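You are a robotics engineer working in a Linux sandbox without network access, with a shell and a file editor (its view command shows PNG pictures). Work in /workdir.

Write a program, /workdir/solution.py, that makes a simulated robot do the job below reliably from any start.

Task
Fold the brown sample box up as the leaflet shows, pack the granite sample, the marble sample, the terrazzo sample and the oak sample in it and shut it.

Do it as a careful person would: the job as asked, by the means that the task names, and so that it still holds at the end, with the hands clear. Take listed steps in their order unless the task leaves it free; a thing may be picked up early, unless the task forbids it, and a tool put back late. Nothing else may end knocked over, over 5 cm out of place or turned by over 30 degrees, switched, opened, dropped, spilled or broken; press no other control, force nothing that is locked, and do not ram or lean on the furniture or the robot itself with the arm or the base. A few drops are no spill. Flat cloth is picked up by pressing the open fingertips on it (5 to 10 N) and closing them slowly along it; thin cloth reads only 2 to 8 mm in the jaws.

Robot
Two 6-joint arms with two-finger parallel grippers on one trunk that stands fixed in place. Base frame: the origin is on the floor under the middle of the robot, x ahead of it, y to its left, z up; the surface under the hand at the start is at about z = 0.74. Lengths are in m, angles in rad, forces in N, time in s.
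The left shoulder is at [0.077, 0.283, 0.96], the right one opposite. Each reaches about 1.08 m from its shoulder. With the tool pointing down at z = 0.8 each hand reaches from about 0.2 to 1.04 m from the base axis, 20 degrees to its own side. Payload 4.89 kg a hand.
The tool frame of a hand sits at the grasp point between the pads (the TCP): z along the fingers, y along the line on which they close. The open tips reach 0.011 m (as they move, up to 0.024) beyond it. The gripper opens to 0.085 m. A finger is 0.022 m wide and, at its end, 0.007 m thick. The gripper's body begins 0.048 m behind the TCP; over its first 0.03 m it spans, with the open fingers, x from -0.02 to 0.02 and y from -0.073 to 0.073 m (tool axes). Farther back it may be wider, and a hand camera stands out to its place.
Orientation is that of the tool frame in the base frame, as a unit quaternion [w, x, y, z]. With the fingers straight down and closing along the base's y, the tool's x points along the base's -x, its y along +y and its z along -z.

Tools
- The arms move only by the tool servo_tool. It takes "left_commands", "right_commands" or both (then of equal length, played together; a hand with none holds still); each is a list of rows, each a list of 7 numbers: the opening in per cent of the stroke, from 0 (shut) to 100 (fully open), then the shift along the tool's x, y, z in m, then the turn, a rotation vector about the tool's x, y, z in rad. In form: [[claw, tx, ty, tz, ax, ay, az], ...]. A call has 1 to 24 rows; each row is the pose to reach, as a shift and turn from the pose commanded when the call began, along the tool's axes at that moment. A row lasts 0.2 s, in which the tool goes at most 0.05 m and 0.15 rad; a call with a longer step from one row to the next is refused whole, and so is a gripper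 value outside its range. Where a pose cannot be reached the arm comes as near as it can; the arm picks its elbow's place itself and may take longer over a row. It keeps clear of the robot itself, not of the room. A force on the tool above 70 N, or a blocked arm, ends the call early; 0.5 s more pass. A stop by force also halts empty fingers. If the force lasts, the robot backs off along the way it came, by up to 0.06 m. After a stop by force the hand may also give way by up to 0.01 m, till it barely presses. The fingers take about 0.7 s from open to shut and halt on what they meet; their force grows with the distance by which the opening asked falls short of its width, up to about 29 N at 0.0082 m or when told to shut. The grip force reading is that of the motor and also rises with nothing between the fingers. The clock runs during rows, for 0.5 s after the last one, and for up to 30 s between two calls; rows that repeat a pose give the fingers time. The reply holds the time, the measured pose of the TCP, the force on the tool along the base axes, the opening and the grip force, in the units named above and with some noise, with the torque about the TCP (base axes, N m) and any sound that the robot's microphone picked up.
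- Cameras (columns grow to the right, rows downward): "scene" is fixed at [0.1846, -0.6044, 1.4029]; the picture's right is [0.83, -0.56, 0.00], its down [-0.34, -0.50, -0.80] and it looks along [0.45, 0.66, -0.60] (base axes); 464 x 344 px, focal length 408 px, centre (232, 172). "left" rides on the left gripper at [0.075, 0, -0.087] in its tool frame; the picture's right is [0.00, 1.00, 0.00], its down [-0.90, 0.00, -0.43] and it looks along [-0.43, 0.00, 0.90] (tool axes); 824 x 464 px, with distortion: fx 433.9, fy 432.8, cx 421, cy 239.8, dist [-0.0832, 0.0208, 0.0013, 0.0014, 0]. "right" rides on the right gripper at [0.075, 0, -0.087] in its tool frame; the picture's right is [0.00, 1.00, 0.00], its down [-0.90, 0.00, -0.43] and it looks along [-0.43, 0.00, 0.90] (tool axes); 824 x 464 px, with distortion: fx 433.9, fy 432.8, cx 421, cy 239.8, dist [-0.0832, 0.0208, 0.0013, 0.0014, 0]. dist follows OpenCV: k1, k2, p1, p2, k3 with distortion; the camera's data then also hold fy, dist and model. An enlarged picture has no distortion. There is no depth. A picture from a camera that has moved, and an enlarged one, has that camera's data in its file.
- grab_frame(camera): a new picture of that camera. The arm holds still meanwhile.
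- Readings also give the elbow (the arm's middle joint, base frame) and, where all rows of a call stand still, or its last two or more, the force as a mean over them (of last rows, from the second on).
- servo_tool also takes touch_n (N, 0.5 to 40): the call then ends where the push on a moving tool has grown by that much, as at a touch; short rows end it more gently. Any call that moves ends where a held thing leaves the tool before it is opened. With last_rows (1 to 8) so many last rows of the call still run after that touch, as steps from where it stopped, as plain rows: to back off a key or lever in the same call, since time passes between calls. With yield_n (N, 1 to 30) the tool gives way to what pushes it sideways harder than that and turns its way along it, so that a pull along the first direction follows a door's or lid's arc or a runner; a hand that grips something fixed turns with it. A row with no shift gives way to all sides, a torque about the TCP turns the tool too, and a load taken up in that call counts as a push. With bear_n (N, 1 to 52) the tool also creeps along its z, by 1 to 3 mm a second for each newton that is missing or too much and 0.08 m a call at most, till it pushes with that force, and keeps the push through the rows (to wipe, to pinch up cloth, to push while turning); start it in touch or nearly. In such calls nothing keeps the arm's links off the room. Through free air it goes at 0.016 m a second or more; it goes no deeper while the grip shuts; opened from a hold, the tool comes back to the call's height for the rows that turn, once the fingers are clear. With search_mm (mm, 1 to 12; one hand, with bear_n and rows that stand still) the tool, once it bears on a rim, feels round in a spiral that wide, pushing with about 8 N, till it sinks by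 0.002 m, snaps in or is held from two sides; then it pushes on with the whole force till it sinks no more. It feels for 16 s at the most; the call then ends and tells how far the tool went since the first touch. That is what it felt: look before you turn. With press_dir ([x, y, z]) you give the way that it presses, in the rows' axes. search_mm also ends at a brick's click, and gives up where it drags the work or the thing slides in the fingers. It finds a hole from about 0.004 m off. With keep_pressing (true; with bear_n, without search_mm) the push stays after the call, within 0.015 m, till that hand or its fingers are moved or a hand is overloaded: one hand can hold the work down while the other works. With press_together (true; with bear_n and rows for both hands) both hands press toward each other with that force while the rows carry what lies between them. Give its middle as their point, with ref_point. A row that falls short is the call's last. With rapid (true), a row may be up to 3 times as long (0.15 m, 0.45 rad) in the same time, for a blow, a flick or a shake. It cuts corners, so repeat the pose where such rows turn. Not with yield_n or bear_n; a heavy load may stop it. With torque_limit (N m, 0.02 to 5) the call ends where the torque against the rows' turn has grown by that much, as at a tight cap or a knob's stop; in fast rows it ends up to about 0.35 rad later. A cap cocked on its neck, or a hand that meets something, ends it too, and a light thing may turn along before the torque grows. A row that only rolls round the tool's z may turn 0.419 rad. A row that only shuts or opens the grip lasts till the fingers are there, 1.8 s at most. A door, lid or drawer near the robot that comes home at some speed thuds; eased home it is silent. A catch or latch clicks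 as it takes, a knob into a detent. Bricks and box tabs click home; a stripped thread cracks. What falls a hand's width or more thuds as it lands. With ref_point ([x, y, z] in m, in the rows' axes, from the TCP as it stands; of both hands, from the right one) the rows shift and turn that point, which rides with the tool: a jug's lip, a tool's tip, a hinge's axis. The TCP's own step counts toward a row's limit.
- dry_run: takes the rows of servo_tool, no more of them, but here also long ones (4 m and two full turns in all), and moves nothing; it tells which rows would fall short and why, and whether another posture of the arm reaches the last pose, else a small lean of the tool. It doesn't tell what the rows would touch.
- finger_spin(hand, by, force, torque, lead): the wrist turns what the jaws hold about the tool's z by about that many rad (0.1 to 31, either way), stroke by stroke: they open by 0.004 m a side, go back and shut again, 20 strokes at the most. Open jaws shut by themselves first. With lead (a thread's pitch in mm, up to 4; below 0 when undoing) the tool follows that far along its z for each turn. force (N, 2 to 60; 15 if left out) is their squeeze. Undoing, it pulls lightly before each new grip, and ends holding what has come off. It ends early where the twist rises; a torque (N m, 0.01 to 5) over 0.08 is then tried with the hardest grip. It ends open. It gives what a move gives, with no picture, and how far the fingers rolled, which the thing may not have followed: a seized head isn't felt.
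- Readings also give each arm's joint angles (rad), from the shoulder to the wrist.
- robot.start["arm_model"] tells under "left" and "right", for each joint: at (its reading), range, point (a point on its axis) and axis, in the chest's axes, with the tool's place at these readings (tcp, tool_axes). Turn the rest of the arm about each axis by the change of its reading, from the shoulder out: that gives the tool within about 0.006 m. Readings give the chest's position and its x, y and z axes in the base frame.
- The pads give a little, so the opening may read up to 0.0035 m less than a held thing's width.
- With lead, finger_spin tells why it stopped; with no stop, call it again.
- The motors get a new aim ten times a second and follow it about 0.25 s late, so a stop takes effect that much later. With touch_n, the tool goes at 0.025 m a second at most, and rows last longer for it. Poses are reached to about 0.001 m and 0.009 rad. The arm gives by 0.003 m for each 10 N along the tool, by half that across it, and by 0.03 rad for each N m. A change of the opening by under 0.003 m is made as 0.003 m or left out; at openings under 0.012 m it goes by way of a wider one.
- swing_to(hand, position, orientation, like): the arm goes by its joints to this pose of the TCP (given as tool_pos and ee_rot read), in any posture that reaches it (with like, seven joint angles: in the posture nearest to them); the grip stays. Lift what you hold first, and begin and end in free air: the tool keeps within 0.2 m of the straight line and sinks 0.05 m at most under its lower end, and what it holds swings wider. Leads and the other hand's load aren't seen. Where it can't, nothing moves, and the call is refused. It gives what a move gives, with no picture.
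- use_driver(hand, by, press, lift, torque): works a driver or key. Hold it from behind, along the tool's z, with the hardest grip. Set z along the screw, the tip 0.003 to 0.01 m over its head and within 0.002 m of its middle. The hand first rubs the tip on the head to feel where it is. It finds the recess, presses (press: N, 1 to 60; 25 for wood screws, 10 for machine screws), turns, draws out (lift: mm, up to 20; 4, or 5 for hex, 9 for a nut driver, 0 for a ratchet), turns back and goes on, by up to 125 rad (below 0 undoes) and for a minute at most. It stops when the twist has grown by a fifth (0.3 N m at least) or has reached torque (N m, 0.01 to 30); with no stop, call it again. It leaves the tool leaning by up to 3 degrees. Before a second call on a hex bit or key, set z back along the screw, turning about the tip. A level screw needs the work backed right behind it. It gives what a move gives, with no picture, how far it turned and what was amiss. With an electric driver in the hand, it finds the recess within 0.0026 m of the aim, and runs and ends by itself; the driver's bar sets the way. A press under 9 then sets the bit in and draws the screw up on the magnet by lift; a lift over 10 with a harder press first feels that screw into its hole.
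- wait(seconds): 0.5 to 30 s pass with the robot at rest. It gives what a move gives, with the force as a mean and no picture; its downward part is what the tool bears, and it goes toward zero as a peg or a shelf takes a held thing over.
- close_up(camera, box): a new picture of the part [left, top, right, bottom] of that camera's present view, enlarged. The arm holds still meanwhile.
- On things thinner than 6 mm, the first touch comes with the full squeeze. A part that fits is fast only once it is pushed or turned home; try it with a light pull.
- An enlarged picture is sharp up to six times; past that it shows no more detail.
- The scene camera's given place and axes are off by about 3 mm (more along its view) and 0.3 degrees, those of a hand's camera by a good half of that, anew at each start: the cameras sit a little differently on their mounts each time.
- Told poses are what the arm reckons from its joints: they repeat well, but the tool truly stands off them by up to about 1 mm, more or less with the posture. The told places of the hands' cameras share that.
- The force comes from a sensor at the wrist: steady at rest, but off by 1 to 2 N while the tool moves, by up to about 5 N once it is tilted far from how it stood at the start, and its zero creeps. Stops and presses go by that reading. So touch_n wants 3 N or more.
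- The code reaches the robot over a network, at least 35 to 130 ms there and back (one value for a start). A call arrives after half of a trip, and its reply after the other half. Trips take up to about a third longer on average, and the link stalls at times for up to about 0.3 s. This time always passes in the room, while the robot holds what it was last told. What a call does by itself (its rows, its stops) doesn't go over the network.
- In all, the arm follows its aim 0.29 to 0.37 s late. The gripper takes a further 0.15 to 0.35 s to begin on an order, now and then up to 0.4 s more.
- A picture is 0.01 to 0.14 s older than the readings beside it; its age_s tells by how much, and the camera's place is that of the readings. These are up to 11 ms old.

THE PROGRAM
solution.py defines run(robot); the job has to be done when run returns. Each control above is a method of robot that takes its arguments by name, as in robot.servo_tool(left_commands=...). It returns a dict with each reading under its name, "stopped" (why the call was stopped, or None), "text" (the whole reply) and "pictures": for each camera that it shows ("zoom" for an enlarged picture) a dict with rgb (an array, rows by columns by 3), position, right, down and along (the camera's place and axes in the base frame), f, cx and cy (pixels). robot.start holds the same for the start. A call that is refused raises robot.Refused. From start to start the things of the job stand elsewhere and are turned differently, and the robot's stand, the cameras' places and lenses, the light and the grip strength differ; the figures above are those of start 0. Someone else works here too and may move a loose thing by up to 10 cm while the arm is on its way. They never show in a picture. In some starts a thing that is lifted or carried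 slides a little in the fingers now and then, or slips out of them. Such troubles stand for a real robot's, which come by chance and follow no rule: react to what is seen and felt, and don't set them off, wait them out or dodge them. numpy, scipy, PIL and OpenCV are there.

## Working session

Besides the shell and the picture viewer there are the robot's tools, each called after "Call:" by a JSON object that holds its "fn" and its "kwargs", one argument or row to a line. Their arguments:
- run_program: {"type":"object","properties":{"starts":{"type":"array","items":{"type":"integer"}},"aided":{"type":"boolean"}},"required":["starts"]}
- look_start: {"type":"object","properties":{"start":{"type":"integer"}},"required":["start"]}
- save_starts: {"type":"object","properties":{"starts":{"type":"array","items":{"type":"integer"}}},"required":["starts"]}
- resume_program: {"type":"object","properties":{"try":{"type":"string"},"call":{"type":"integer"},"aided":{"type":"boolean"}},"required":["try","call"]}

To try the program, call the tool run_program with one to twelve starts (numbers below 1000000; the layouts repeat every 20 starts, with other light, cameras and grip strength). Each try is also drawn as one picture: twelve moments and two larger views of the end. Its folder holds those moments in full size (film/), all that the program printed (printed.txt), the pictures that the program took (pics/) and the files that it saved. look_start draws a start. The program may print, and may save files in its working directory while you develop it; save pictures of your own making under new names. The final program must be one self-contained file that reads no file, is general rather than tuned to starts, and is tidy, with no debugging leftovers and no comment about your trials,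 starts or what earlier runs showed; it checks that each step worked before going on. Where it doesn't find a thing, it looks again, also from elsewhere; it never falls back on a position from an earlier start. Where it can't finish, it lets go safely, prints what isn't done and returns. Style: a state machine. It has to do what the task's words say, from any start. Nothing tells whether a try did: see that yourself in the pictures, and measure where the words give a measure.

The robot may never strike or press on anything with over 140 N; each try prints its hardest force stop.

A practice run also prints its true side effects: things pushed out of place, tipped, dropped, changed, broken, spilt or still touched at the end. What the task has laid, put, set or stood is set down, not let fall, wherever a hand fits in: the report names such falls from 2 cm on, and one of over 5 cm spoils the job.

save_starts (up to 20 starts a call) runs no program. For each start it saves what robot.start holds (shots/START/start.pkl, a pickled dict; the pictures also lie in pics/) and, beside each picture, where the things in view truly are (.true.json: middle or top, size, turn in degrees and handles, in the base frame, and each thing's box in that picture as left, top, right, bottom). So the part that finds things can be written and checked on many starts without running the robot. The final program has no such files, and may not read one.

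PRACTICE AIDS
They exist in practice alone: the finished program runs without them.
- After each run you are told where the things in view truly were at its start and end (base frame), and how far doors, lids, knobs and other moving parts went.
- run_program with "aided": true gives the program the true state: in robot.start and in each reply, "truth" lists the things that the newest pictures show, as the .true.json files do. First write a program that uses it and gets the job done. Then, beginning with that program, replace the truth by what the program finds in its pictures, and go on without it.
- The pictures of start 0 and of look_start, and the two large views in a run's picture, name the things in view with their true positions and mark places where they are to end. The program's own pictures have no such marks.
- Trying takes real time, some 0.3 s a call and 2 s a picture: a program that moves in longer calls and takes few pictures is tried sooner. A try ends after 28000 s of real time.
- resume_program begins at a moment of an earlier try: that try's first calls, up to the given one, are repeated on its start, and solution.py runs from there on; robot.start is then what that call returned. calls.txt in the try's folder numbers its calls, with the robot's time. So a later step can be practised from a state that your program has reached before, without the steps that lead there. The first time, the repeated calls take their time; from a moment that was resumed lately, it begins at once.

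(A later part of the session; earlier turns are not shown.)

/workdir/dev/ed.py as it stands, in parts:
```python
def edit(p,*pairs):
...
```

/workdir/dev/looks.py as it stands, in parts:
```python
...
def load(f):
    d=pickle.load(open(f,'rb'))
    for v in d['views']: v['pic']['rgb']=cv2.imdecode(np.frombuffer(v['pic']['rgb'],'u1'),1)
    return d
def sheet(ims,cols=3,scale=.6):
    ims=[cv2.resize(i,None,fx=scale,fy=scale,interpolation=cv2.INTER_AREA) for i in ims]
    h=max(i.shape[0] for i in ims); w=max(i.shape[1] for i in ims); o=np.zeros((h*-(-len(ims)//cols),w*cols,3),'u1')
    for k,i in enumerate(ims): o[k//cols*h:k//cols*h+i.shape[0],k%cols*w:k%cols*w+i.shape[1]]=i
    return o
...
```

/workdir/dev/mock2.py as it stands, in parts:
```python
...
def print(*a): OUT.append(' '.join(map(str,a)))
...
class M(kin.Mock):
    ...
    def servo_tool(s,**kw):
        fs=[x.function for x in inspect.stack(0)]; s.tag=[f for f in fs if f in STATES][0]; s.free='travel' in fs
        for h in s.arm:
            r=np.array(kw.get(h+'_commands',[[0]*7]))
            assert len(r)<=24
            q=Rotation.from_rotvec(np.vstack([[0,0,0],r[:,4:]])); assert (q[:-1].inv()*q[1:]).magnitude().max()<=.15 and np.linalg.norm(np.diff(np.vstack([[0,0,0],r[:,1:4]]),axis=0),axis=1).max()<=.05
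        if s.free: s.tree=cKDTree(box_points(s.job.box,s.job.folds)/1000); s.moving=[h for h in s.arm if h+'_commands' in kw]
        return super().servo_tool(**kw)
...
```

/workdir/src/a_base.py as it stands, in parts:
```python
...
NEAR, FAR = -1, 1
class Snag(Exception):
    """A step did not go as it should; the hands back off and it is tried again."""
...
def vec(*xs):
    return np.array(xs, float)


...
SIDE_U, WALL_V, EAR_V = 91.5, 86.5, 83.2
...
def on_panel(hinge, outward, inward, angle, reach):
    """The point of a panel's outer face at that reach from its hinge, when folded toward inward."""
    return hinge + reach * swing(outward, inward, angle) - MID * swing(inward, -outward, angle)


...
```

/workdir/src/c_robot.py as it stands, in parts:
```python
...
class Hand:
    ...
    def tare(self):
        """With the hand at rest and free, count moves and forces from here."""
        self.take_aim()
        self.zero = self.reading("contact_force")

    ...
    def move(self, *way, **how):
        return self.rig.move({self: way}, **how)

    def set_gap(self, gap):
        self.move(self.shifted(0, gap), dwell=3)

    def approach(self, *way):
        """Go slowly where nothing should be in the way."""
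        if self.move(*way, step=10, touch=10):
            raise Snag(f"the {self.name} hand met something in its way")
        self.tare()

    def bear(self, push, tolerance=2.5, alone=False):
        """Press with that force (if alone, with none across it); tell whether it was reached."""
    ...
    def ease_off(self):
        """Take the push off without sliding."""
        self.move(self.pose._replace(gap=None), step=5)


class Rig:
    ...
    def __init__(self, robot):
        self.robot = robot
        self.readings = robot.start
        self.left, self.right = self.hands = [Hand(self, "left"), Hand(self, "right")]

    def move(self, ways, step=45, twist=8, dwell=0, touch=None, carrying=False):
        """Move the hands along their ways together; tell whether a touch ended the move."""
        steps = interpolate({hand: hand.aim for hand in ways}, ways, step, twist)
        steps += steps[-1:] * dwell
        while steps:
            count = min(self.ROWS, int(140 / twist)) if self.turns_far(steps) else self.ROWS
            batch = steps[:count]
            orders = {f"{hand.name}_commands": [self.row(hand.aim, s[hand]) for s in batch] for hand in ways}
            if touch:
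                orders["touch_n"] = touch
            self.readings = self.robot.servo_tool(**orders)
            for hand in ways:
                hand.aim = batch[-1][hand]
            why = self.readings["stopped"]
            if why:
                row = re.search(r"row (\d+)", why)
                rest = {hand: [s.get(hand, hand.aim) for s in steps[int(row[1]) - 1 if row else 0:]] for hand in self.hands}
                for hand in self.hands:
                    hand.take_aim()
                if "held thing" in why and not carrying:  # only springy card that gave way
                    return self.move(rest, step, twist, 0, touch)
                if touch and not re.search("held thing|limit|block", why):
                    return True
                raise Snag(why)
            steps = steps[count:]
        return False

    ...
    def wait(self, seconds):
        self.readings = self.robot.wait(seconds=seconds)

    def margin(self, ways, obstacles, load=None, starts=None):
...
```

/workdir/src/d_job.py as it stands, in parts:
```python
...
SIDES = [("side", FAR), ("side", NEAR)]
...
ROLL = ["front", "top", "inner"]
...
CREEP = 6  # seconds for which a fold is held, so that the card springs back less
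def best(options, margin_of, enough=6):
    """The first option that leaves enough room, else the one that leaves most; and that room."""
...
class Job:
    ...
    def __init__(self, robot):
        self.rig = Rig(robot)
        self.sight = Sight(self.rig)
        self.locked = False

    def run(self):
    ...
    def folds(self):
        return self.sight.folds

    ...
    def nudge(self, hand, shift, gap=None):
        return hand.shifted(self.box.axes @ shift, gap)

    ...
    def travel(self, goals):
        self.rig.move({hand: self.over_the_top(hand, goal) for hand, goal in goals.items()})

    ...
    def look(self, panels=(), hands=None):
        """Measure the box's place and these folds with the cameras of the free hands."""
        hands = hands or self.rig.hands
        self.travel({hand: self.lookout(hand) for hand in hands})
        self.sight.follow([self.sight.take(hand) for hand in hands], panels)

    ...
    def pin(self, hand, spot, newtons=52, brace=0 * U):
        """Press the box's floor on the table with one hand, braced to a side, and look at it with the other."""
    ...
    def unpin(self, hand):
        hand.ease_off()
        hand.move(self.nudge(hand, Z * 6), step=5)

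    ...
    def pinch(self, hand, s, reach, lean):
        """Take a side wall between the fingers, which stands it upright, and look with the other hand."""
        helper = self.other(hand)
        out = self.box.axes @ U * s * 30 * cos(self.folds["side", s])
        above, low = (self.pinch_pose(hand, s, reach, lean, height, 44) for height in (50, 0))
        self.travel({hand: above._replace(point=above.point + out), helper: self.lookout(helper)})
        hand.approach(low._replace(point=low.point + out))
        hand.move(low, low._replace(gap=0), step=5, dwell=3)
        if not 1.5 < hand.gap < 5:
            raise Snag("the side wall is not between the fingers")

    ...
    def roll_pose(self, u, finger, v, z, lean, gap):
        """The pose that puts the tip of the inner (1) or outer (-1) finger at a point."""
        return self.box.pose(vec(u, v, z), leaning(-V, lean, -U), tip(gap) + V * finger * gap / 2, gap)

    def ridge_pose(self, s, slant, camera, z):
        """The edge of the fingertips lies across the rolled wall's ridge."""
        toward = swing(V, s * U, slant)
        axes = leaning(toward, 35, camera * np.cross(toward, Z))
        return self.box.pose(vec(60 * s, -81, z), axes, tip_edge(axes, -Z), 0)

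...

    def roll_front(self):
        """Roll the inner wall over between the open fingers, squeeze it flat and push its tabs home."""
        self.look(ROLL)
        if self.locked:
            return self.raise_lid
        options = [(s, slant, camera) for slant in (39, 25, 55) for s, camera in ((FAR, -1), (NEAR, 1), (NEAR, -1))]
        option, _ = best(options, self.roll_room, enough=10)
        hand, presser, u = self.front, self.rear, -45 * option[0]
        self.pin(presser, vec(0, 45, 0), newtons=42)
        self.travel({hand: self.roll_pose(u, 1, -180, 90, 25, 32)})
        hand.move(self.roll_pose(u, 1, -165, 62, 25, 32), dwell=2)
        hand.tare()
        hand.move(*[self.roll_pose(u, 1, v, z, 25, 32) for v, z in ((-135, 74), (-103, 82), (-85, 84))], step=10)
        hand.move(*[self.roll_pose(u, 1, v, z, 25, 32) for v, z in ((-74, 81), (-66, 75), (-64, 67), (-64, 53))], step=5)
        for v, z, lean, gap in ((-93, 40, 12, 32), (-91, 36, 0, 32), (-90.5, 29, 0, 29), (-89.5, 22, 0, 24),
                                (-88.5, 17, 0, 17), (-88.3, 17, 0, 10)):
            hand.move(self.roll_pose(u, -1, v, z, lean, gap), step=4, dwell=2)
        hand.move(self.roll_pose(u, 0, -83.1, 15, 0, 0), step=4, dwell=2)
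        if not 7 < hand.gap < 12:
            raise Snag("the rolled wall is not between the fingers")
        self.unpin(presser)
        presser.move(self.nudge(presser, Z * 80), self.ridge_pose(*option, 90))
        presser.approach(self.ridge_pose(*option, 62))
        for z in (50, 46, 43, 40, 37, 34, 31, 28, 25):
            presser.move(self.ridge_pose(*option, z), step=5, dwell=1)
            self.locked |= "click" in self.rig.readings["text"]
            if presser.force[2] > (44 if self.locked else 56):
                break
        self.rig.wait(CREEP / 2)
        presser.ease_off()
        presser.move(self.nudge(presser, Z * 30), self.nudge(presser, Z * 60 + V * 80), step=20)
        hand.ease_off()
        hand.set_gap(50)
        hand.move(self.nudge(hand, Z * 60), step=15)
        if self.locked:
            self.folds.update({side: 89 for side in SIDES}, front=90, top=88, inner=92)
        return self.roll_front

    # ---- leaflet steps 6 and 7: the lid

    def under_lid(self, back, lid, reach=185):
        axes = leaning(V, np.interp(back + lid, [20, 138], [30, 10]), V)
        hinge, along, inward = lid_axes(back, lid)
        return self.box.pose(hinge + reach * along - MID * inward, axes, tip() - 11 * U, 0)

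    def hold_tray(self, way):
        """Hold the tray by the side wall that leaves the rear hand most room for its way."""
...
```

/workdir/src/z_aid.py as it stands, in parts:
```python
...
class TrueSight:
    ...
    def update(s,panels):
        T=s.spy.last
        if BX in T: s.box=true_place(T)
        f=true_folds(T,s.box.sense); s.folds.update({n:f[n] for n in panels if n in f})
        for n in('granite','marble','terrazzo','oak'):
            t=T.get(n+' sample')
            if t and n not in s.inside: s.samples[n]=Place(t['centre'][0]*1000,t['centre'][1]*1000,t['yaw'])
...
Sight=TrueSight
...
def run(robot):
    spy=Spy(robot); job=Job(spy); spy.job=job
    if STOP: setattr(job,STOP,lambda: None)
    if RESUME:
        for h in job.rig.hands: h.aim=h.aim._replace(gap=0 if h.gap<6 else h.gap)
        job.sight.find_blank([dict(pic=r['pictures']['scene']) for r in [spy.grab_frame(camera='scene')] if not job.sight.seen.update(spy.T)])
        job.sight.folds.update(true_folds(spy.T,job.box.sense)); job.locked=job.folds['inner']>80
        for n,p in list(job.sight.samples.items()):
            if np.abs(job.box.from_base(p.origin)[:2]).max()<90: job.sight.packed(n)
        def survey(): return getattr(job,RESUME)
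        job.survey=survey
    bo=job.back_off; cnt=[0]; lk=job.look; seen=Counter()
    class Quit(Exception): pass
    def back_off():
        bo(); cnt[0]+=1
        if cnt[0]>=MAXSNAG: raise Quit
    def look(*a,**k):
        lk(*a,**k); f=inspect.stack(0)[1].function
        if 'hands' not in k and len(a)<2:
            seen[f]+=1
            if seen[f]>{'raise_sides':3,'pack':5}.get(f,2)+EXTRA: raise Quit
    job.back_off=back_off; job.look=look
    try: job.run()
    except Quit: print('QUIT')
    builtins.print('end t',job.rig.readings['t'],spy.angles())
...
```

```bash
cd /workdir; for s in 0 4 6; do echo == $s; grep -n "roll_front" runs/034_start$s/log.txt | head -42 | cut -c1-200 | sed 's/ Rs=[0-9]* Ls=[0-9]* Rfe=[0-9]* Lfe=[0-9]* Rbe=[0-9]* Lbe=[0-9]*//' | tail -30; done
```

```text
== 0
122:157 t327 pin<roll_front B(0 36 8)F(-7 2 38) F=44 |0 0
125:161 t333 travel<roll_front A(-46 -194 82)F(-0 -1 -1)g32.4 B(0 36 8)F(-1 2 39) F=44 I=24 |0 0
126:162 t334 roll_front A(-46 -180 54)F(0 -1 -1)g32.4 B(0 36 8)F(-1 1 38) F=44 I=24 |0 0
127:163 t338 roll_front A(-45 -99 77)F(0 -2 1)g32.4 B(0 36 8)F(-1 1 39) F=83 T=4 I=30 |1 -0
128:164 t340 roll_front A(-44 -77 49)F(-3 1 9)g33.6 B(0 36 8)F(-1 1 38) F=89 T=12 I=80 |1 -0
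129:165 t342 roll_front A(-44 -75 49)F(-3 0 15)g33.6 B(0 36 8)F(0 2 38) F=91 T=10 I=89 |1 -0
130:166 t344 roll_front A(-44 -71 44)F(-4 4 20)g36.7 B(0 36 8)F(0 1 38) F=90 T=10 I=102 |1 -0
131:167 t346 roll_front A(-44 -72 39)F(-3 6 26)g35.5 B(0 36 8)F(0 1 38) F=90 T=14 I=110 |1 -0
132:168 t348 roll_front A(-44 -73 36)F(-7 5 33)g33.1 B(1 36 8)F(1 1 37) F=89 T=22 I=113 |1 -0
133:169 t350 roll_front A(-43 -78 25)F(1 1 18)g19.9 B(1 36 8)F(0 1 38) F=89 T=42 I=115 |1 -0
134:170 t352 roll_front A(-43 -81 20)F(3 3 6)g12.0 B(1 36 8)F(-0 1 38) F=90 T=52 I=122 |1 -0
135:171 t353 roll_front A(-43 -83 18)F(1 0 9)g9.1 B(1 36 8)F(-0 1 39) F=91 T=58 I=122 |1 -0
137:173 t355 unpin<roll_front A(-43 -83 18)F(0 -0 10)g9.1 B(0 36 14)F(0 0 -0) F=90 T=59 I=120 |1 -0
138:174 t358 roll_front A(-43 -83 18)F(-0 1 10)g9.1 B(56 -85 93)F(-1 0 -1) F=90 T=60 I=120 |1 -0
139:175 t360 approach<roll_front A(-43 -83 18)F(-1 0 10)g9.1 B(56 -85 66)F(0 0 -1) F=90 T=60 I=120 |1 -0
140:176 t361 roll_front A(-43 -83 18)F(0 -1 10)g9.1 B(56 -85 56)F(-1 1 7) F=90 T=60 I=120 |1 -0
141:177 t362 roll_front A(-43 -83 18)F(0 -1 9)g9.1 B(57 -86 56)F(-4 2 15) F=90 T=60 I=119 |1 -0
142:178 t363 roll_front A(-43 -83 18)F(1 -1 9)g9.1 B(56 -86 55)F(-5 3 23) F=90 T=61 I=119 |1 -0 tilt1
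143:179 t364 roll_front A(-43 -83 18)F(1 -1 8)g9.1 B(56 -86 55)F(-6 4 28) F=90 T=61 I=118 |1 -0 tilt1
144:180 t365 roll_front A(-43 -83 18)F(2 -1 8)g9.1 B(57 -86 55)F(-8 4 35) F=90 T=62 I=117 |1 -0 tilt1
145:181 t366 roll_front A(-43 -83 17)F(3 -1 6)g9.1 B(57 -86 55)F(-10 6 42) F=90 T=69 I=111 |1 -0 tilt1
146:182 t368 roll_front A(-43 -83 16)F(4 -1 3)g9.6 B(57 -86 53)F(-11 8 46) F=90 T=81 I=100 |1 -0 tilt1 !['heard: click, click']
147:183 t371 roll_front A(-43 -83 16)F(4 -2 3)g9.6 B(57 -86 53)F(-10 7 45) F=90 T=84 I=97 |2 -0 tilt1
148:184 t372 ease_off<roll_front A(-43 -83 16)F(2 -0 5)g9.6 B(57 -86 54)F(-2 2 6) F=90 T=84 I=97 |2 -0
149:185 t375 roll_front A(-44 -83 16)F(-1 -1 8)g9.6 B(57 -6 113)F(-1 0 0) F=90 T=84 I=97 |0 0
150:186 t376 ease_off<roll_front A(-43 -82 16)F(-1 0 2)g9.6 B(57 -6 113)F(-1 0 0) F=90 T=84 I=97 |1 1
151:187 t378 set_gap<roll_front A(-43 -82 16)F(-1 0 0)g50.4 B(57 -6 113)F(-1 0 0) F=90 T=82 I=97 |1 -0
152:188 t379 roll_front A(-43 -82 76)F(-1 0 0)g50.4 B(57 -6 113)F(-1 -0 0) F=90 T=82 I=97 |1 -0
== 4
138:174 t364 unpin<roll_front A(-43 -83 18)F(0 -1 10)g9.1 B(-0 36 13)F(0 -1 -0) F=90 T=59 I=120 |1 -0
139:175 t367 roll_front A(-43 -84 18)F(-0 -1 10)g9.1 B(57 -84 95)F(-1 0 -1) F=90 T=60 I=120 |1 -0
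140:176 t369 approach<roll_front A(-43 -83 18)F(-0 -1 10)g9.1 B(57 -84 66)F(-0 0 -0) F=90 T=60 I=120 |1 -0
141:177 t370 roll_front A(-43 -83 18)F(2 -2 10)g9.1 B(56 -86 56)F(-1 1 5) F=90 T=60 I=120 |1 -0
142:178 t371 roll_front A(-43 -84 18)F(1 -2 10)g9.1 B(56 -86 55)F(-3 2 12) F=90 T=60 I=119 |1 -0
143:179 t373 roll_front A(-43 -84 18)F(1 -2 10)g9.1 B(56 -86 55)F(-4 3 18) F=90 T=61 I=119 |1 -0 tilt1
144:180 t374 roll_front A(-43 -84 18)F(2 -3 11)g9.1 B(56 -86 55)F(-5 4 22) F=90 T=61 I=118 |1 -0 tilt1
145:181 t375 roll_front A(-43 -84 18)F(3 -3 6)g9.1 B(57 -86 55)F(-6 4 28) F=90 T=62 I=118 |1 -0 tilt1
146:182 t376 roll_front A(-43 -84 18)F(3 -3 6)g9.1 B(57 -87 55)F(-8 6 35) F=90 T=63 I=117 |1 -0 tilt1
147:183 t377 roll_front A(-43 -84 18)F(4 -3 6)g9.1 B(57 -87 55)F(-7 5 41) F=90 T=64 I=116 |1 -0 tilt1
148:184 t379 roll_front A(-43 -84 17)F(4 -4 6)g9.1 B(57 -87 54)F(-10 7 48) F=90 T=67 I=113 |2 -1 tilt1
149:185 t380 roll_front A(-43 -84 16)F(5 -4 3)g9.6 B(57 -87 54)F(-9 9 51) F=90 T=76 I=104 |2 -1 tilt1
150:186 t383 roll_front A(-43 -84 16)F(6 -4 2)g9.6 B(57 -87 53)F(-8 8 50) F=90 T=81 I=100 |2 -1 tilt1 !['heard: click, click']
151:187 t385 ease_off<roll_front A(-43 -84 16)F(3 -2 7)g9.6 B(57 -88 55)F(-1 3 4) F=90 T=81 I=99 |2 -1 tilt1
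152:188 t387 roll_front A(-44 -83 16)F(0 -1 6)g9.6 B(56 -7 113)F(-0 0 -0) F=90 T=81 I=99 |0 0
153:189 t388 ease_off<roll_front A(-44 -83 16)F(-0 0 1)g9.6 B(56 -7 112)F(-0 -0 0) F=90 T=81 I=99 |0 1
154:190 t391 set_gap<roll_front A(-44 -84 15)F(1 0 -1)g49.9 B(56 -7 112)F(-0 -0 0) F=90 T=80 I=99 |0 0
155:191 t392 roll_front A(-44 -84 74)F(0 0 -1)g49.9 B(56 -7 112)F(-0 -0 0) F=90 T=80 I=99 |0 0
159:197 t404 pin<roll_front B(-0 34 8)F(-6 2 30) F=90 T=80 I=99 |1 -0
163:202 t410 travel<roll_front A(-45 -194 82)F(-0 0 1)g31.7 B(-1 35 8)F(-2 -1 40) F=90 T=80 I=99 |0 0
164:203 t412 roll_front A(-45 -179 54)F(-0 0 1)g31.7 B(-1 35 8)F(-1 -1 39) F=90 T=80 I=99 |0 0
165:204 t414 roll_front A(-45 -99 77)F(0 -1 -1)g31.7 B(-1 35 8)F(-1 -2 39) F=90 T=80 I=99 |0 0
166:205 t417 roll_front A(-45 -78 45)F(1 1 -1)g31.7 B(-1 35 8)F(-1 -1 40) F=90 T=80 I=99 |0 0
167:206 t419 roll_front A(-44 -76 43)F(0 0 -1)g31.7 B(-1 35 8)F(-1 -1 40) F=90 T=80 I=99 |0 0
168:207 t420 roll_front A(-45 -74 35)F(0 -0 -1)g31.7 B(-1 35 8)F(-1 -1 39) F=90 T=80 I=100 |0 0
169:208 t422 roll_front A(-45 -75 29)F(0 -0 -1)g28.8 B(-1 35 8)F(-1 -1 39) F=90 T=80 I=100 |0 0
170:209 t424 roll_front A(-45 -77 21)F(-0 -0 -1)g23.5 B(-1 35 8)F(-1 -1 40) F=90 T=80 I=100 |0 0
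171:210 t425 roll_front A(-44 -80 17)F(0 -0 -2)g16.8 B(-1 35 8)F(-1 -1 39) F=90 T=79 I=100 |0 0
172:211 t427 roll_front A(-45 -83 17)F(0 -1 0)g10.3 B(-1 35 8)F(-1 -2 39) F=90 T=79 I=100 |0 0
173:212 t429 roll_front A(-44 -83 17)F(-3 -2 2)g9.1 B(-1 35 8)F(-1 -1 39) F=90 T=79 I=102 |0 0
== 6
139:175 t372 roll_front A(-45 -84 16)F(2 -1 4)g9.2 B(0 36 8)F(-1 -1 42) F=91 T=57 I=122 |1 -1
141:177 t375 unpin<roll_front A(-45 -84 16)F(-0 0 6)g9.2 B(0 35 13)F(0 -0 -1) F=90 T=59 I=121 |1 -1
142:178 t378 roll_front A(-45 -84 16)F(-2 0 7)g9.2 B(57 -86 93)F(-0 1 0) F=90 T=59 I=120 |1 -1
143:179 t380 approach<roll_front A(-45 -84 16)F(-1 -0 7)g9.2 B(57 -86 65)F(0 0 0) F=90 T=60 I=120 |1 -1
144:180 t381 roll_front A(-45 -84 16)F(0 -1 3)g9.2 B(57 -86 57)F(0 1 5) F=90 T=60 I=120 |1 -1
145:181 t383 roll_front A(-45 -84 16)F(-2 -0 6)g9.2 B(56 -86 56)F(-1 3 10) F=90 T=60 I=119 |1 -1
146:182 t384 roll_front A(-45 -84 16)F(-1 -2 3)g9.2 B(56 -86 56)F(-1 4 15) F=90 T=60 I=119 |1 -1
147:183 t385 roll_front A(-45 -84 16)F(-1 -2 6)g9.2 B(57 -86 56)F(-2 5 21) F=90 T=61 I=119 |1 -1 tilt1
148:184 t386 roll_front A(-45 -84 16)F(1 -4 1)g9.2 B(57 -86 55)F(-2 5 24) F=90 T=61 I=118 |1 -1 tilt1
149:185 t387 roll_front A(-45 -84 16)F(1 -4 2)g9.2 B(57 -87 55)F(-1 6 29) F=90 T=62 I=118 |1 0 tilt1
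150:186 t388 roll_front A(-45 -84 16)F(-1 -3 4)g9.2 B(57 -87 55)F(-2 7 35) F=90 T=63 I=117 |1 0 tilt1
151:187 t389 roll_front A(-45 -84 16)F(-0 -3 2)g9.2 B(57 -87 55)F(-2 6 40) F=90 T=64 I=116 |1 0 tilt1
152:188 t390 roll_front A(-45 -84 16)F(1 -4 4)g9.2 B(57 -87 55)F(-3 9 46) F=90 T=65 I=115 |1 0 tilt1
153:189 t394 roll_front A(-45 -84 16)F(0 -4 2)g9.2 B(57 -87 55)F(-3 9 45) F=90 T=68 I=112 |2 -0 tilt1
154:190 t396 ease_off<roll_front A(-45 -84 16)F(1 -2 5)g9.2 B(57 -87 56)F(-0 3 3) F=90 T=68 I=112 |2 -0
155:191 t398 roll_front A(-45 -83 16)F(0 -1 4)g9.2 B(57 -7 114)F(0 0 -0) F=90 T=67 I=113 |1 0
156:192 t400 ease_off<roll_front A(-45 -83 17)F(0 -1 -1)g9.2 B(56 -8 114)F(-0 -0 0) F=90 T=67 I=113 |1 0
157:193 t402 set_gap<roll_front A(-45 -83 17)F(0 -0 0)g49.6 B(56 -7 114)F(-0 -0 -0) F=87 T=50 I=92 |1 -6
158:194 t404 roll_front A(-45 -83 76)F(0 -1 -1)g49.6 B(56 -8 114)F(-0 -0 -0) F=52 T=38 I=71 |1 -7
162:200 t415 pin<roll_front B(-0 35 8)F(-1 6 28) F=52 T=38 I=71 |-1 -1
166:205 t423 travel<roll_front A(-45 -194 83)F(-0 0 0)g31.6 B(0 36 8)F(-0 -0 40) F=52 T=38 I=71 |0 0
167:206 t424 roll_front A(-45 -179 55)F(-0 0 -0)g31.6 B(0 36 8)F(-0 -0 40) F=52 T=38 I=71 |0 0
168:207 t427 roll_front A(-45 -99 76)F(-0 -0 -0)g31.6 B(0 36 8)F(-1 -0 40) F=52 T=38 I=71 |0 0
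169:208 t430 roll_front A(-45 -79 51)F(-3 -0 15)g35.5 B(0 36 8)F(-0 -0 40) F=64 T=38 I=71 |0 0
170:209 t431 roll_front A(-45 -78 46)F(-1 -1 10)g34.0 B(0 36 8)F(0 -0 40) F=66 T=43 I=76 |0 0
171:210 t433 roll_front A(-44 -75 47)F(-6 3 29)g36.0 B(0 36 8)F(0 -2 39) F=66 T=43 I=77 |0 0
172:211 t434 roll_front A(-44 -73 46)F(-10 12 44)g34.0 B(0 36 8)F(1 -3 38) F=66 T=43 I=78 |0 0
173:212 t436 roll_front A(-44 -73 46)F(-13 18 62)g30.7 B(1 35 8)F(1 -4 37) F=66 T=40 I=81 |0 0
174:213 t437 roll_front A(-43 -74 49)F(-2 -0 11)g18.4 B(1 35 9)F(-1 2 5) F=65 T=38 I=83 |1 -1 !['stopped in row 3 (left hand): the force on the tool passed it
175:roll_front: stopped in row 3 (left hand): the force on the tool passed its limit at 79 N (the readings are from after the stop); the commanded pose is now the measured one
```

```bash
cd /workdir; cat dev/st3.py dev/st4.py | head -80; cat dev/looks.py dev/ortho.py dev/ed.py dev/mock2.py
```

```text
def lid_frame(be,la):
    d=dirv(V,be+la); return P(0,86.5,1.45)+49.1*dirv(V,be),d,dirv(V,be+la+90)
def hold_side(b,s=-1,lean=40):
    R=leaning(-V,lean,-V); at=P(s*91.5,-45,28)
    b.move(A=[b.pose(at+Z*60,R,gap=36),b.pose(at,R)],hold=1); b.resync('A'); b.move(A=[b.pose(at,R,gap=0)],hold=3); return at,R
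def raise_lid(b):
    Rb=leaning(V,30,V); ref=P(-11,0,24)
    b.move(B=[b.pose(P(0,200,140),Rb,ref,0),b.pose(P(0,365,100),Rb,ref)])
    at,R=hold_side(b); O=P(0,-88,0)
    def pitched(t): Q=rot(U*np.radians(t)); return b.pose(O+Q@(at-O),Q@R)
    b.move(A=[pitched(5),pitched(10)],v=10,w=.03); b.log('pitch','A')
    def under(be,la,s): H,d,n=lid_frame(be,la); return H+d*s-n*1.45
    b.move(B=[b.pose(P(0,355,45),Rb,ref),b.pose(under(10,0,188),Rb,ref)],v=15)
    b.move(A=[pitched(5),pitched(0)],v=10,w=.03); b.move(A=[b.shifted('A',-Z*5)],v=3); b.log('flat','A','B')
    for path in(((15,12),(30,12),(45,12)),((60,11),(75,10),(90,10)),((90,22),(90,35),(90,48))):
        b.move(B=[b.pose(under(be,la,185),leaning(V,np.interp(be+la,[20,138],[30,10]),V),ref) for be,la in path],v=20); b.log('lid','A','B')
    b.wait(6); R=leaning(V,10,V)
    b.move(B=[b.pose(under(be,la,185),R,ref) for be,la in((88,35),(75,28),(60,24),(45,20))]+[b.pose(under(45,20,185)+Z*60,R,ref)],v=25); b.log('rest','B')
def wing(b,s,be=55,la=27,top=108,lean=10):
    H,d,n=lid_frame(be,la)
    def at(t,up=0,gap=None):
        w=s*U*cosd(t)+n*sind(t); return b.pose(H+s*U*87+d*(108+up)+w*29,frame(-d*cosd(lean)-w*sind(lean),-s*w),gap=gap)
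    b.move(B=[at(0,130,60),at(0,50),at(0)]); b.resync('B'); b.move(B=[at(0,gap=0)],hold=4); b.log('grip','B')
    for ts in((10,20,30),(45,60,75),(90,top)): b.move(B=[at(t) for t in ts],w=.1); b.log('wing','A','B')
    b.wait(6); b.move(B=[at(t) for t in(90,75,63)]); b.move(B=[at(63,gap=24)],hold=2); b.move(B=[at(63,50),at(63,130)]); b.log('rest')
def flap(b,be=55,la=27,top=108):
    def at(be,la,t,up=0,gap=None):
        H,d,n=lid_frame(be,la); w=d*cosd(t)+n*sind(t); return b.pose(H+d*163.1+w*(12+up),frame(-w,-U),gap=gap)
    b.move(B=[at(be,la,0,70,60),at(be,la,0)]); b.resync('B'); b.move(B=[at(be,la,0,gap=0)],hold=4); b.log('grip','B')
    for path in(((50,24,12),(45,20,25)),((40,17,50),(37,14,75)),((35,12,90),(35,12,top))): b.move(B=[at(*p) for p in path],v=15,w=.1); b.log('flap','A','B')
    b.wait(6); b.move(B=[at(35,12,85),at(40,17,63),at(be,la,63)],v=20); b.move(B=[at(be,la,63,gap=30)],hold=2); b.move(B=[at(be,la,63,60),b.pose(P(0,180,330),DOWN)]); b.log('rest')
def free_side(b):
    b.move(A=[b.shifted('A',Z*5)],v=3); b.move(A=[b.shifted('A',Z*0,gap=36)],hold=2); b.move(A=[b.shifted('A',Z*70)])
def wings_in(b,be=42,la=23,s0=122,r=30,end=72,far='B'):
    side={k:(1 if k==far else -1) for k in 'AB'}
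    def at(k,be,la,u,up=0):
        s=side[k]; H,d,n=lid_frame(be,la); R,ref=push_frame(s*U,4 if s>0 else 8)
        return b.pose(H+d*s0+n*r+s*U*u+Z*up,R,ref,0)
    def both(ps,**kw): return b.move(**{k:[at(k,*p) for p in ps] for k in 'AB'},**kw)
    both([(be,la,125,110),(be,la,118)]); b.resync('A','B'); b.log('beside','A','B')
    for u in(98,92,85): both([(be,la,u)],v=4,hold=1); b.log('push','A','B')
    for p in((55,27),(68,31),(80,36),(88,42),(89,49),(89,56),(89,64),(89,end)):
        both([(*p,85)],v=8); b.snap('scene'); b.log('carry','A','B')
    b.wait(5); b.log('held','A','B')
    both([(89,end,100),(89,end,110,80)],v=10); b.snap('scene'); b.log('free','A','B')
    b.wait(3); b.snap('A'); b.log('free')
def tuck(b,la=68):
    Rb=leaning(V,25,V); ref=P(-11,0,24); Ra=leaning(-V,40,-V)
    def on_flap(la,t,r=22,off=0):
        H,d,n=lid_frame(90,la); w=d*cosd(t)+n*sind(t); m=d*sind(t)-n*cosd(t)
        return b.pose(H+d*163.1+w*r+m*(1.45+off),Ra,ref,0)
    b.move(B=[b.pose(P(0,110,120),Rb,ref,0),b.pose(P(0,100,38),Rb,ref)],A=[on_flap(la,61,off=60),on_flap(la,61,off=10)]); b.resync('A','B')
    b.move(B=[b.pose(P(0,88,38),Rb,ref)],v=4); b.log('stop','A','B',ref=ref)
    for p in((la,61),(la,75),(la,90),(la,104),(72,104),(76,104),(79,103)):
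        b.move(A=[on_flap(*p,off=-2*(p[1]>70))],v=4,hold=1); b.snap('scene'); b.log('tuck','A','B',ref=ref)
    b.move(A=[b.shifted('A',-V*20),b.shifted('A',-V*40+Z*60)],v=10); b.snap('scene'); b.log('free','A','B',ref=ref)
    b.move(B=[b.shifted('B',V*15),b.shifted('B',V*30+Z*100)],v=15)
    R=leaning(-V,10,-V); ref=low(R)
    b.move(A=[b.pose(P(0,-60,120),R,ref),b.pose(P(0,-60,90),R,ref)]); b.resync('A')
    for z in(80,70,62,56,52,48,45):
        b.move(A=[b.pose(P(0,-60,z),R,ref)],v=4,hold=1); b.snap('scene'); b.log('shut','A',ref=ref)
    b.wait(5); b.move(A=[b.pose(P(0,-60,60),R,ref),b.pose(P(0,-200,200),R,ref)],v=20); b.snap('scene'); b.log('free'); b.wait(15); b.snap('scene'); b.log('free')
import sys,pickle,glob,cv2,numpy as np
def load(f):
    d=pickle.load(open(f,'rb'))
    for v in d['views']: v['pic']['rgb']=cv2.imdecode(np.frombuffer(v['pic']['rgb'],'u1'),1)
    return d
def sheet(ims,cols=3,scale=.6):
    ims=[cv2.resize(i,None,fx=scale,fy=scale,interpolation=cv2.INTER_AREA) for i in ims]
    h=max(i.shape[0] for i in ims); w=max(i.shape[1] for i in ims); o=np.zeros((h*-(-len(ims)//cols),w*cols,3),'u1')
    for k,i in enumerate(ims): o[k//cols*h:k//cols*h+i.shape[0],k%cols*w:k%cols*w+i.shape[1]]=i
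    return o
if __name__=='__main__':
    ims=[]
    for f in sys.argv[1:]:
        d=load(f)
        for v in d['views']:
            im=v['pic']['rgb'][...,::-1].copy(); cv2.putText(im,f[-7:-4]+' '+d['by']+' '+v['hand'],(5,22),0,.8,(0,255,255),2); ims.append(im)
    cv2.imwrite('/tmp/l.png',sheet(ims))
import cv2,numpy as np,glob,json
def project(c,P):
    d=P-np.array(c['position'])
    z=d@np.array(c['along']); x=d@np.array(c['right'])/z; y=d@np.array(c['down'])/z
    if c.get('dist') is not None:
        k1,k2,p1,p2,k3=c['dist']; r=x*x+y*y; g=1+k1*r+k2*r*r+k3*r**3
        x,y=x*g+2*p1*x*y+p2*(r+2*x*x), y*g+p1*(r+2*y*y)+2*p2*x*y
    return c['f']*x+c['cx'], c.get('fy',c['f'])*y+c['cy']
if __name__=='__main__':
    th=np.radians(18.3); C=np.array([0.498,0.097]); s=0.0003
    u,v=np.meshgrid(np.arange(-0.15,0.15,s),np.arange(-0.21,0.37,s),indexing='ij')
    P=np.stack([C[0]+u*np.cos(th)-v*np.sin(th),C[1]+u*np.sin(th)+v*np.cos(th),0*u+0.7428],-1)
    acc=np.zeros(u.shape+(3,));w=np.zeros(u.shape)
    for f in sorted(glob.glob('runs/003_start9/pics/0[12]*zoom.png')):
        c=json.load(open(f[:-3]+'json')); im=cv2.imread(f)
        x,y=project(c,P); ok=(x>0)&(y>0)&(x<im.shape[1]-1)&(y<im.shape[0]-1)
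        acc+=cv2.remap(im,x.astype('f'),y.astype('f'),1)*ok[...,None]; w+=ok
    o=(acc/np.maximum(w,1)[...,None]).astype('u1')
    cv2.imwrite('/tmp/ortho_raw.png',o)
    for a in range(-140,150,20):
        r=int(round((a/1000+0.15)/s)); cv2.line(o,(0,r),(12,r),(255,255,255)); cv2.putText(o,str(a),(14,r+4),0,0.45,(255,255,255))
    for a in range(-200,370,20):
        r=int(round((a/1000+0.21)/s)); cv2.line(o,(r,0),(r,12),(255,255,255)); cv2.putText(o,str(a),(r-14,26),0,0.45,(255,255,255))
    cv2.imwrite('/tmp/ortho.png',o)
def edit(p,*pairs):
    p='/workdir/src/'+p; s=open(p).read()
    for a,b in pairs:
        if isinstance(a,tuple):
            i=s.index(a[0]); j=s.index(a[1],i) if a[1] else len(s); s=s[:i]+b+s[j:]
        else:
            assert a in s,a
            s=s.replace(a,b)
    open(p,'w').write(s)
"""run the whole Job against an ideal robot for many layouts; report clearances by state"""
import sys,os,builtins,inspect,time; sys.path.insert(0,'/workdir/dev'); os.chdir('/tmp')
import kin,pickle
from multiprocessing import Pool
exec(''.join(open('/workdir/src/'+f).read() for f in('a_base.py','c_robot.py','d_job.py','e_job.py','z_aid.py')))
OUT=[]
def print(*a): OUT.append(' '.join(map(str,a)))
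STATES=[n for n in dir(Job) if n.startswith(('survey','raise_','make_','fold_ears','fold_wings','fold_flap','roll_','pack','tuck_','press_'))]
class M(kin.Mock):
    def __init__(s,n):
        s.job=None; super().__init__(n); st=pickle.load(open('/workdir/shots/%d/start.pkl'%n,'rb')); s.start.update({k:st[k] for k in('arm_model','chest position')})
    def reply(s):
        r=super().reply(); r['text']='click'
        for h,a in s.arm.items(): r[h+'_joint angles']=np.insert(a.q,2,0)
        return r
    def servo_tool(s,**kw):
        fs=[x.function for x in inspect.stack(0)]; s.tag=[f for f in fs if f in STATES][0]; s.free='travel' in fs
        for h in s.arm:
            r=np.array(kw.get(h+'_commands',[[0]*7]))
            assert len(r)<=24
            q=Rotation.from_rotvec(np.vstack([[0,0,0],r[:,4:]])); assert (q[:-1].inv()*q[1:]).magnitude().max()<=.15 and np.linalg.norm(np.diff(np.vstack([[0,0,0],r[:,1:4]]),axis=0),axis=1).max()<=.05
        if s.free: s.tree=cKDTree(box_points(s.job.box,s.job.folds)/1000); s.moving=[h for h in s.arm if h+'_commands' in kw]
        return super().servo_tool(**kw)
    def check(s):
        super().check()
        if s.free:
            for h in s.moving:
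                S,n=s.arm[h].spheres(s.gap[h]); d=s.tree.query(S[:,:3])[0]-S[:,3]
                if s.arm[h].last[0][2]>.74+.12: s.rec('box',d.min()*1000,h[0]+n[d.argmin()])
kin.LIM.update(box=8,samp=4,leaf=6,arms=15,lim=4)
Hand.bear=lambda s,*a,**k: True
Hand.force=property(lambda s: (s.rig.job.box.axes@vec(20*np.sign(s.rig.job.box.where(s.aim)[0]),-20,20)))
Hand.gap=property(lambda s: s.rig.robot.r.gap[s.name] or (3 if inspect.stack(0)[1].function in('pinch','grip_card') else 9 if inspect.stack(0)[1].function=='roll_front' else (inspect.stack(0)[1].frame.f_locals.get('width',0) if inspect.stack(0)[1].function=='pack' else 0)))
def upd(s,panels):
    if s.box is None: s.box=true_place(s.seen)
    if not s.samples and not s.inside:
        for n in('granite','marble','terrazzo','oak'):
            t=s.seen[n+' sample']; s.samples[n]=Place(t['centre'][0]*1000,t['centre'][1]*1000,t['yaw'])
TrueSight.update=upd
_p=TrueSight.packed
def packed(s,name): _p(s,name); del s.spy.r.T[name+' sample']
TrueSight.packed=packed
_best=best
def best(options,f,enough=6):
    o=_best(options,f,enough); fn=inspect.stack(0)[1].function
    sh=lambda x: [sh(y) for y in x] if isinstance(x,tuple) else getattr(x,'name',x)
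    if VERB or o[1]<enough: print(fn,sh(o[0]),round(o[1]))
    return o
_pc=Job.plan_carry
def pc(s,name,slot):
    t=time.time(); o=_pc(s,name,slot)
    if VERB or o is None: print('carry',name,slot[0][:2],o and (o[0],o[1].name,o[2],o[3],[d[0] for d in o[4][:1]]),'%.1fs'%(time.time()-t))
    return o
Job.plan_carry=pc
VERB='-v' in sys.argv
def one(n):
    OUT.clear(); m=M(n); spy=Spy(m); job=Job(spy); m.job=job; job.rig.job=job
    try: job.run()
    except Exception as e:
        import traceback; print(traceback.format_exc()[-400:])
    m.arm=m.job=m.tree=m.start=None; m.out=list(OUT); return m
if __name__=='__main__':
    ns=[int(a) for a in sys.argv[1:] if a.isdigit()] or range(20)
    with Pool(2) as p: ms=p.map(one,ns,1)
    kin.report(ms); builtins.print('t',ms[0].t)
    for m in ms:
        if m.out: builtins.print(m.n,'; '.join(dict.fromkeys(m.out))[:1500])
```

```bash
cd /workdir; python3 - <<'E'
import sys; sys.path.insert(0,'dev')
from ed import edit
edit('c_robot.py',
("""        self.readings = robot.start
        self.left,""","""        self.readings = robot.start
        self.clicked = False
        self.left,"""),
("""            self.readings = self.robot.servo_tool(**orders)
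""","""            self.note(self.robot.servo_tool(**orders))
"""),
("""        self.readings = self.robot.wait(seconds=seconds)
""","""        self.note(self.robot.wait(seconds=seconds))

    def note(self, readings):
        self.readings = readings
        self.clicked |= "click" in readings["text"]
"""))
edit('d_job.py',
("""        self.sight = Sight(self.rig)
        self.locked = False
""","""        self.sight = Sight(self.rig)
"""),
("if not 1.5 < hand.gap < 5:\n            raise Snag(\"the side","if not 1.5 < hand.gap < 7:\n            raise Snag(\"the side"),
(("    def roll_front(self):","    # ---- leaflet steps 6"),'''    def roll_front(self):
        """Roll the inner wall over between the open fingers, squeeze it flat and push its tabs home."""
        self.look(ROLL)
        if self.folds["front"] > 80:
            return self.raise_lid
        options = [(s, slant, camera) for slant in (39, 25, 55) for s, camera in ((FAR, -1), (NEAR, 1), (NEAR, -1))]
        option, _ = best(options, self.roll_room, enough=10)
        hand, presser, u = self.front, self.rear, -45 * option[0]
        self.pin(presser, vec(0, 45, 0), newtons=42)
        if sum(self.folds[name] for name in ROLL) < 120:
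            finger, lean = 1, 25
            path = [(-180, 90), (-165, 62), (-135, 74), (-103, 82), (-85, 84), (-74, 81), (-66, 75), (-64, 67), (-64, 53)]
        else:  # it has been rolled before and has sprung back part of the way
            finger, lean = -1, 35
            path = [(-150, 75), (-140, 45)] + [on_panel(-WALL_V * V, -V, Z, t, 44)[1:] for t in (40, 55, 70, 90)]
        way = [self.roll_pose(u, finger, v, z, lean, 32) for v, z in path]
        self.travel({hand: way[0]})
        hand.move(way[1], dwell=2)
        hand.tare()
        hand.move(*way[2:], step=7)
        for v, z, lean, gap in ((-93, 40, 12, 32), (-91, 36, 0, 32), (-90.5, 29, 0, 29), (-89.5, 22, 0, 24),
                                (-88.5, 17, 0, 17), (-88.3, 17, 0, 10.5)):
            hand.move(self.roll_pose(u, -1, v, z, lean, gap), step=4, dwell=2)
        hand.move(self.roll_pose(u, 0, -83.1, 15, 0, 7), step=4, dwell=2)
        if not 7 < hand.gap < 12:
            raise Snag("the rolled wall is not between the fingers")
        self.unpin(presser)
        presser.move(self.nudge(presser, Z * 80), self.ridge_pose(*option, 90))
        presser.approach(self.ridge_pose(*option, 62))
        self.rig.clicked = False
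        presser.move(self.ridge_pose(*option, 43), step=4, dwell=1)
        for newtons in (35, 46, 55, 55, 55, 55):
            presser.bear(-Z * newtons, 3)
            hand.bear(-Z * 14, 5)
            self.rig.wait(2)
            if self.rig.clicked:
                break
        hand.ease_off()
        hand.set_gap(50)
        if self.rig.clicked:
            presser.bear(-Z * 55, 3)
            self.rig.wait(CREEP)
            self.folds.update({side: 89 for side in SIDES}, front=90, top=86, inner=94)
        presser.ease_off()
        presser.move(self.nudge(presser, Z * 30), self.nudge(presser, Z * 60 + V * 80), step=20)
        hand.move(self.nudge(hand, Z * 60), step=15)
        return self.roll_front

'''))
edit('z_aid.py',("; job.locked=job.folds['inner']>80",""))
E
python3 dev/looks.py runs/034_start12/look001.pkl runs/034_start12/look002.pkl; ls runs/034_start12/; grep -n "roll_front" runs/034_start6/log.txt | sed -n 24,28p | cut -c1-80; sed -n 192,200p runs/034_start6/calls.txt | cut -c1-150
```

```text
calls.txt
film
film.png
log.txt
look001.pkl
look002.pkl
look003.pkl
look004.pkl
look005.pkl
look006.pkl
look007.pkl
look008.pkl
look009.pkl
look010.pkl
look011.pkl
look012.pkl
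look013.pkl
look014.pkl
look015.pkl
look016.pkl
look017.pkl
look018.pkl
look019.pkl
look020.pkl
look021.pkl
look022.pkl
look023.pkl
look024.pkl
look025.pkl
look026.pkl
look027.pkl
look028.pkl
look029.pkl
look030.pkl
look031.pkl
look032.pkl
look033.pkl
look034.pkl
look035.pkl
look036.pkl
look037.pkl
look038.pkl
look039.pkl
look040.pkl
look041.pkl
look042.pkl
look043.pkl
look044.pkl
look045.pkl
pics
printed.txt
solution.py
151:187 t389 roll_front A(-45 -84 16)F(-0 -3 2)g9.2 B(57 -87 55)F(-2 6 40) Rs=88
152:188 t390 roll_front A(-45 -84 16)F(1 -4 4)g9.2 B(57 -87 55)F(-3 9 46) Rs=88 
153:189 t394 roll_front A(-45 -84 16)F(0 -4 2)g9.2 B(57 -87 55)F(-3 9 45) Rs=88 
154:190 t396 ease_off<roll_front A(-45 -84 16)F(1 -2 5)g9.2 B(57 -87 56)F(-0 3 3
155:191 t398 roll_front A(-45 -83 16)F(0 -1 4)g9.2 B(57 -7 114)F(0 0 -0) Rs=88 L
192 400.0 s servo_tool
193 402.1 s servo_tool
194 403.6 s servo_tool
195 406.4 s servo_tool
196 406.5 s grab_frame
197 406.6 s grab_frame
198 410.2 s servo_tool
199 413.4 s servo_tool
200 415.3 s servo_tool
```

View /tmp/l.png

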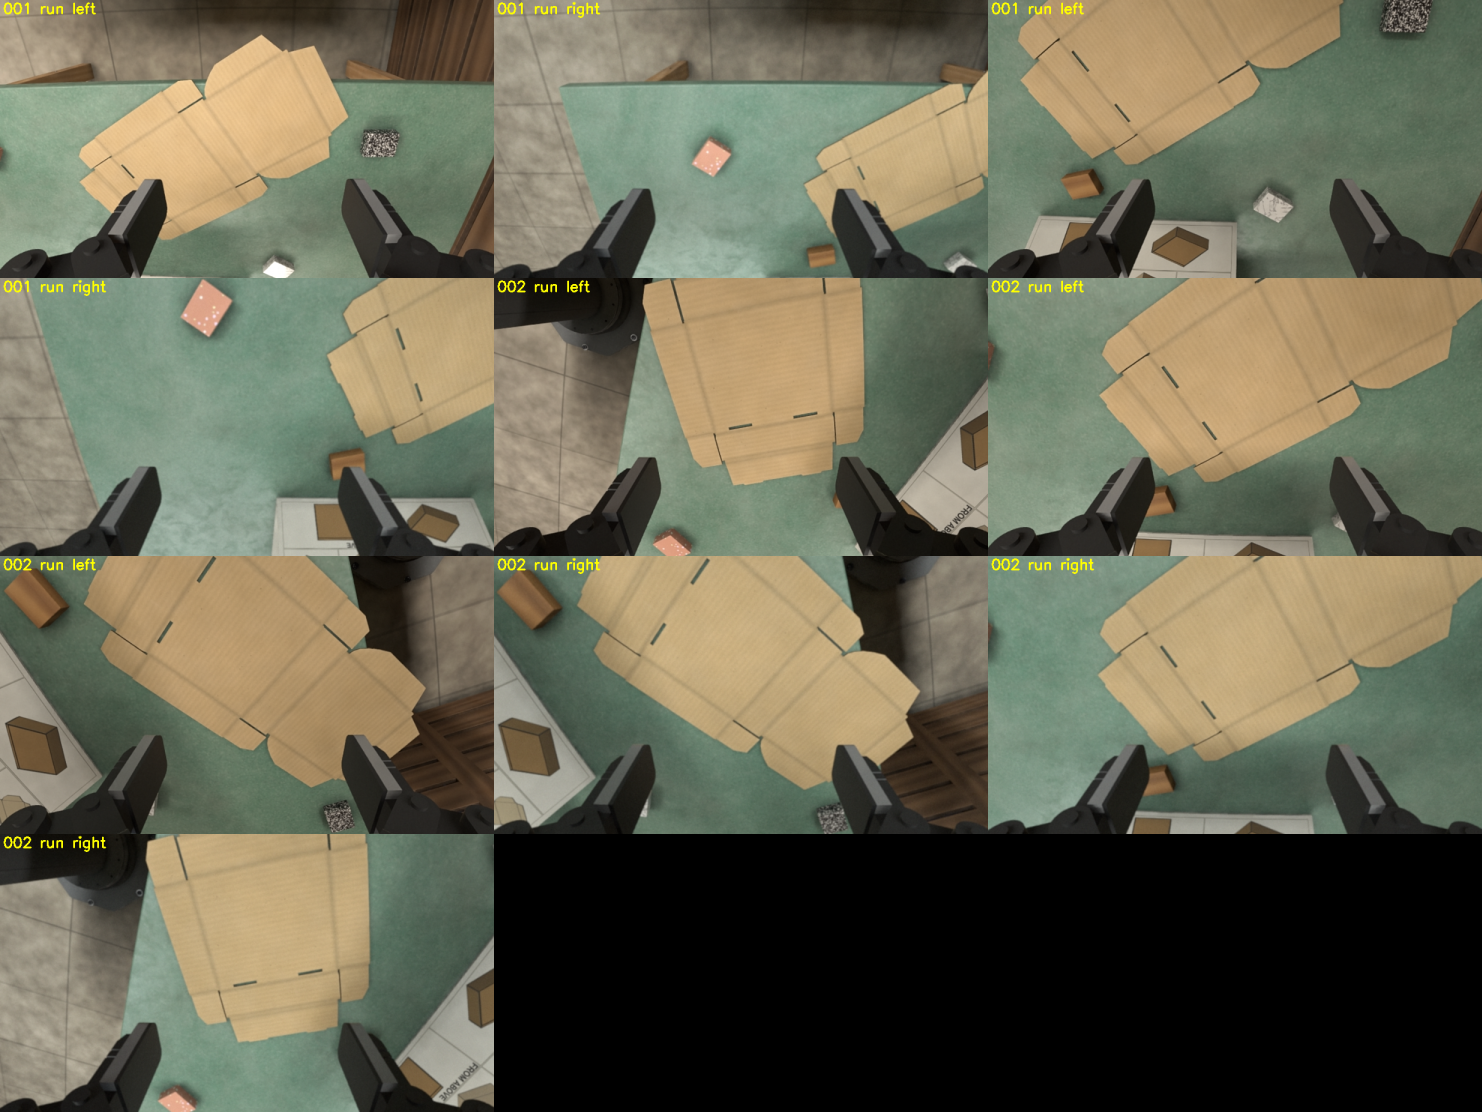

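```bash
cd /workdir; python3 - <<'E'
import sys; sys.path.insert(0,'dev')
from looks import *
ims=[]
for k in range(3,46):
    d=load('runs/034_start12/look%03d.pkl'%k)
    for v in d['views']:
        im=v['pic']['rgb'][...,::-1].copy(); cv2.putText(im,'%d '%k+d['by']+' '+v['hand'],(5,32),0,1.1,(0,255,255),2); ims.append(im)
print(len(ims))
cv2.imwrite('/tmp/l.png',sheet(ims[:32],4,.48)); cv2.imwrite('/tmp/l2.png',sheet(ims[32:],4,.48))
print({k:(v if k!='rgb' else v.shape) for k,v in d['views'][0]['pic'].items()})
E
```

```text
69
{'position': array([0.452 , 0.1206, 1.1416]), 'right': array([-0.5188,  0.8549, -0.0028]), 'down': array([0.7703, 0.4688, 0.4323]), 'along': array([ 0.3708,  0.2221, -0.9018]), 'f': 433.9, 'cx': 421.0, 'cy': 239.8, 'fy': 432.8, 'dist': array([-0.0832,  0.0208,  0.0013,  0.0014,  0.    ]), 'model': 'radial', 'age_s': 0.112, 'rgb': (464, 824, 3)}
```

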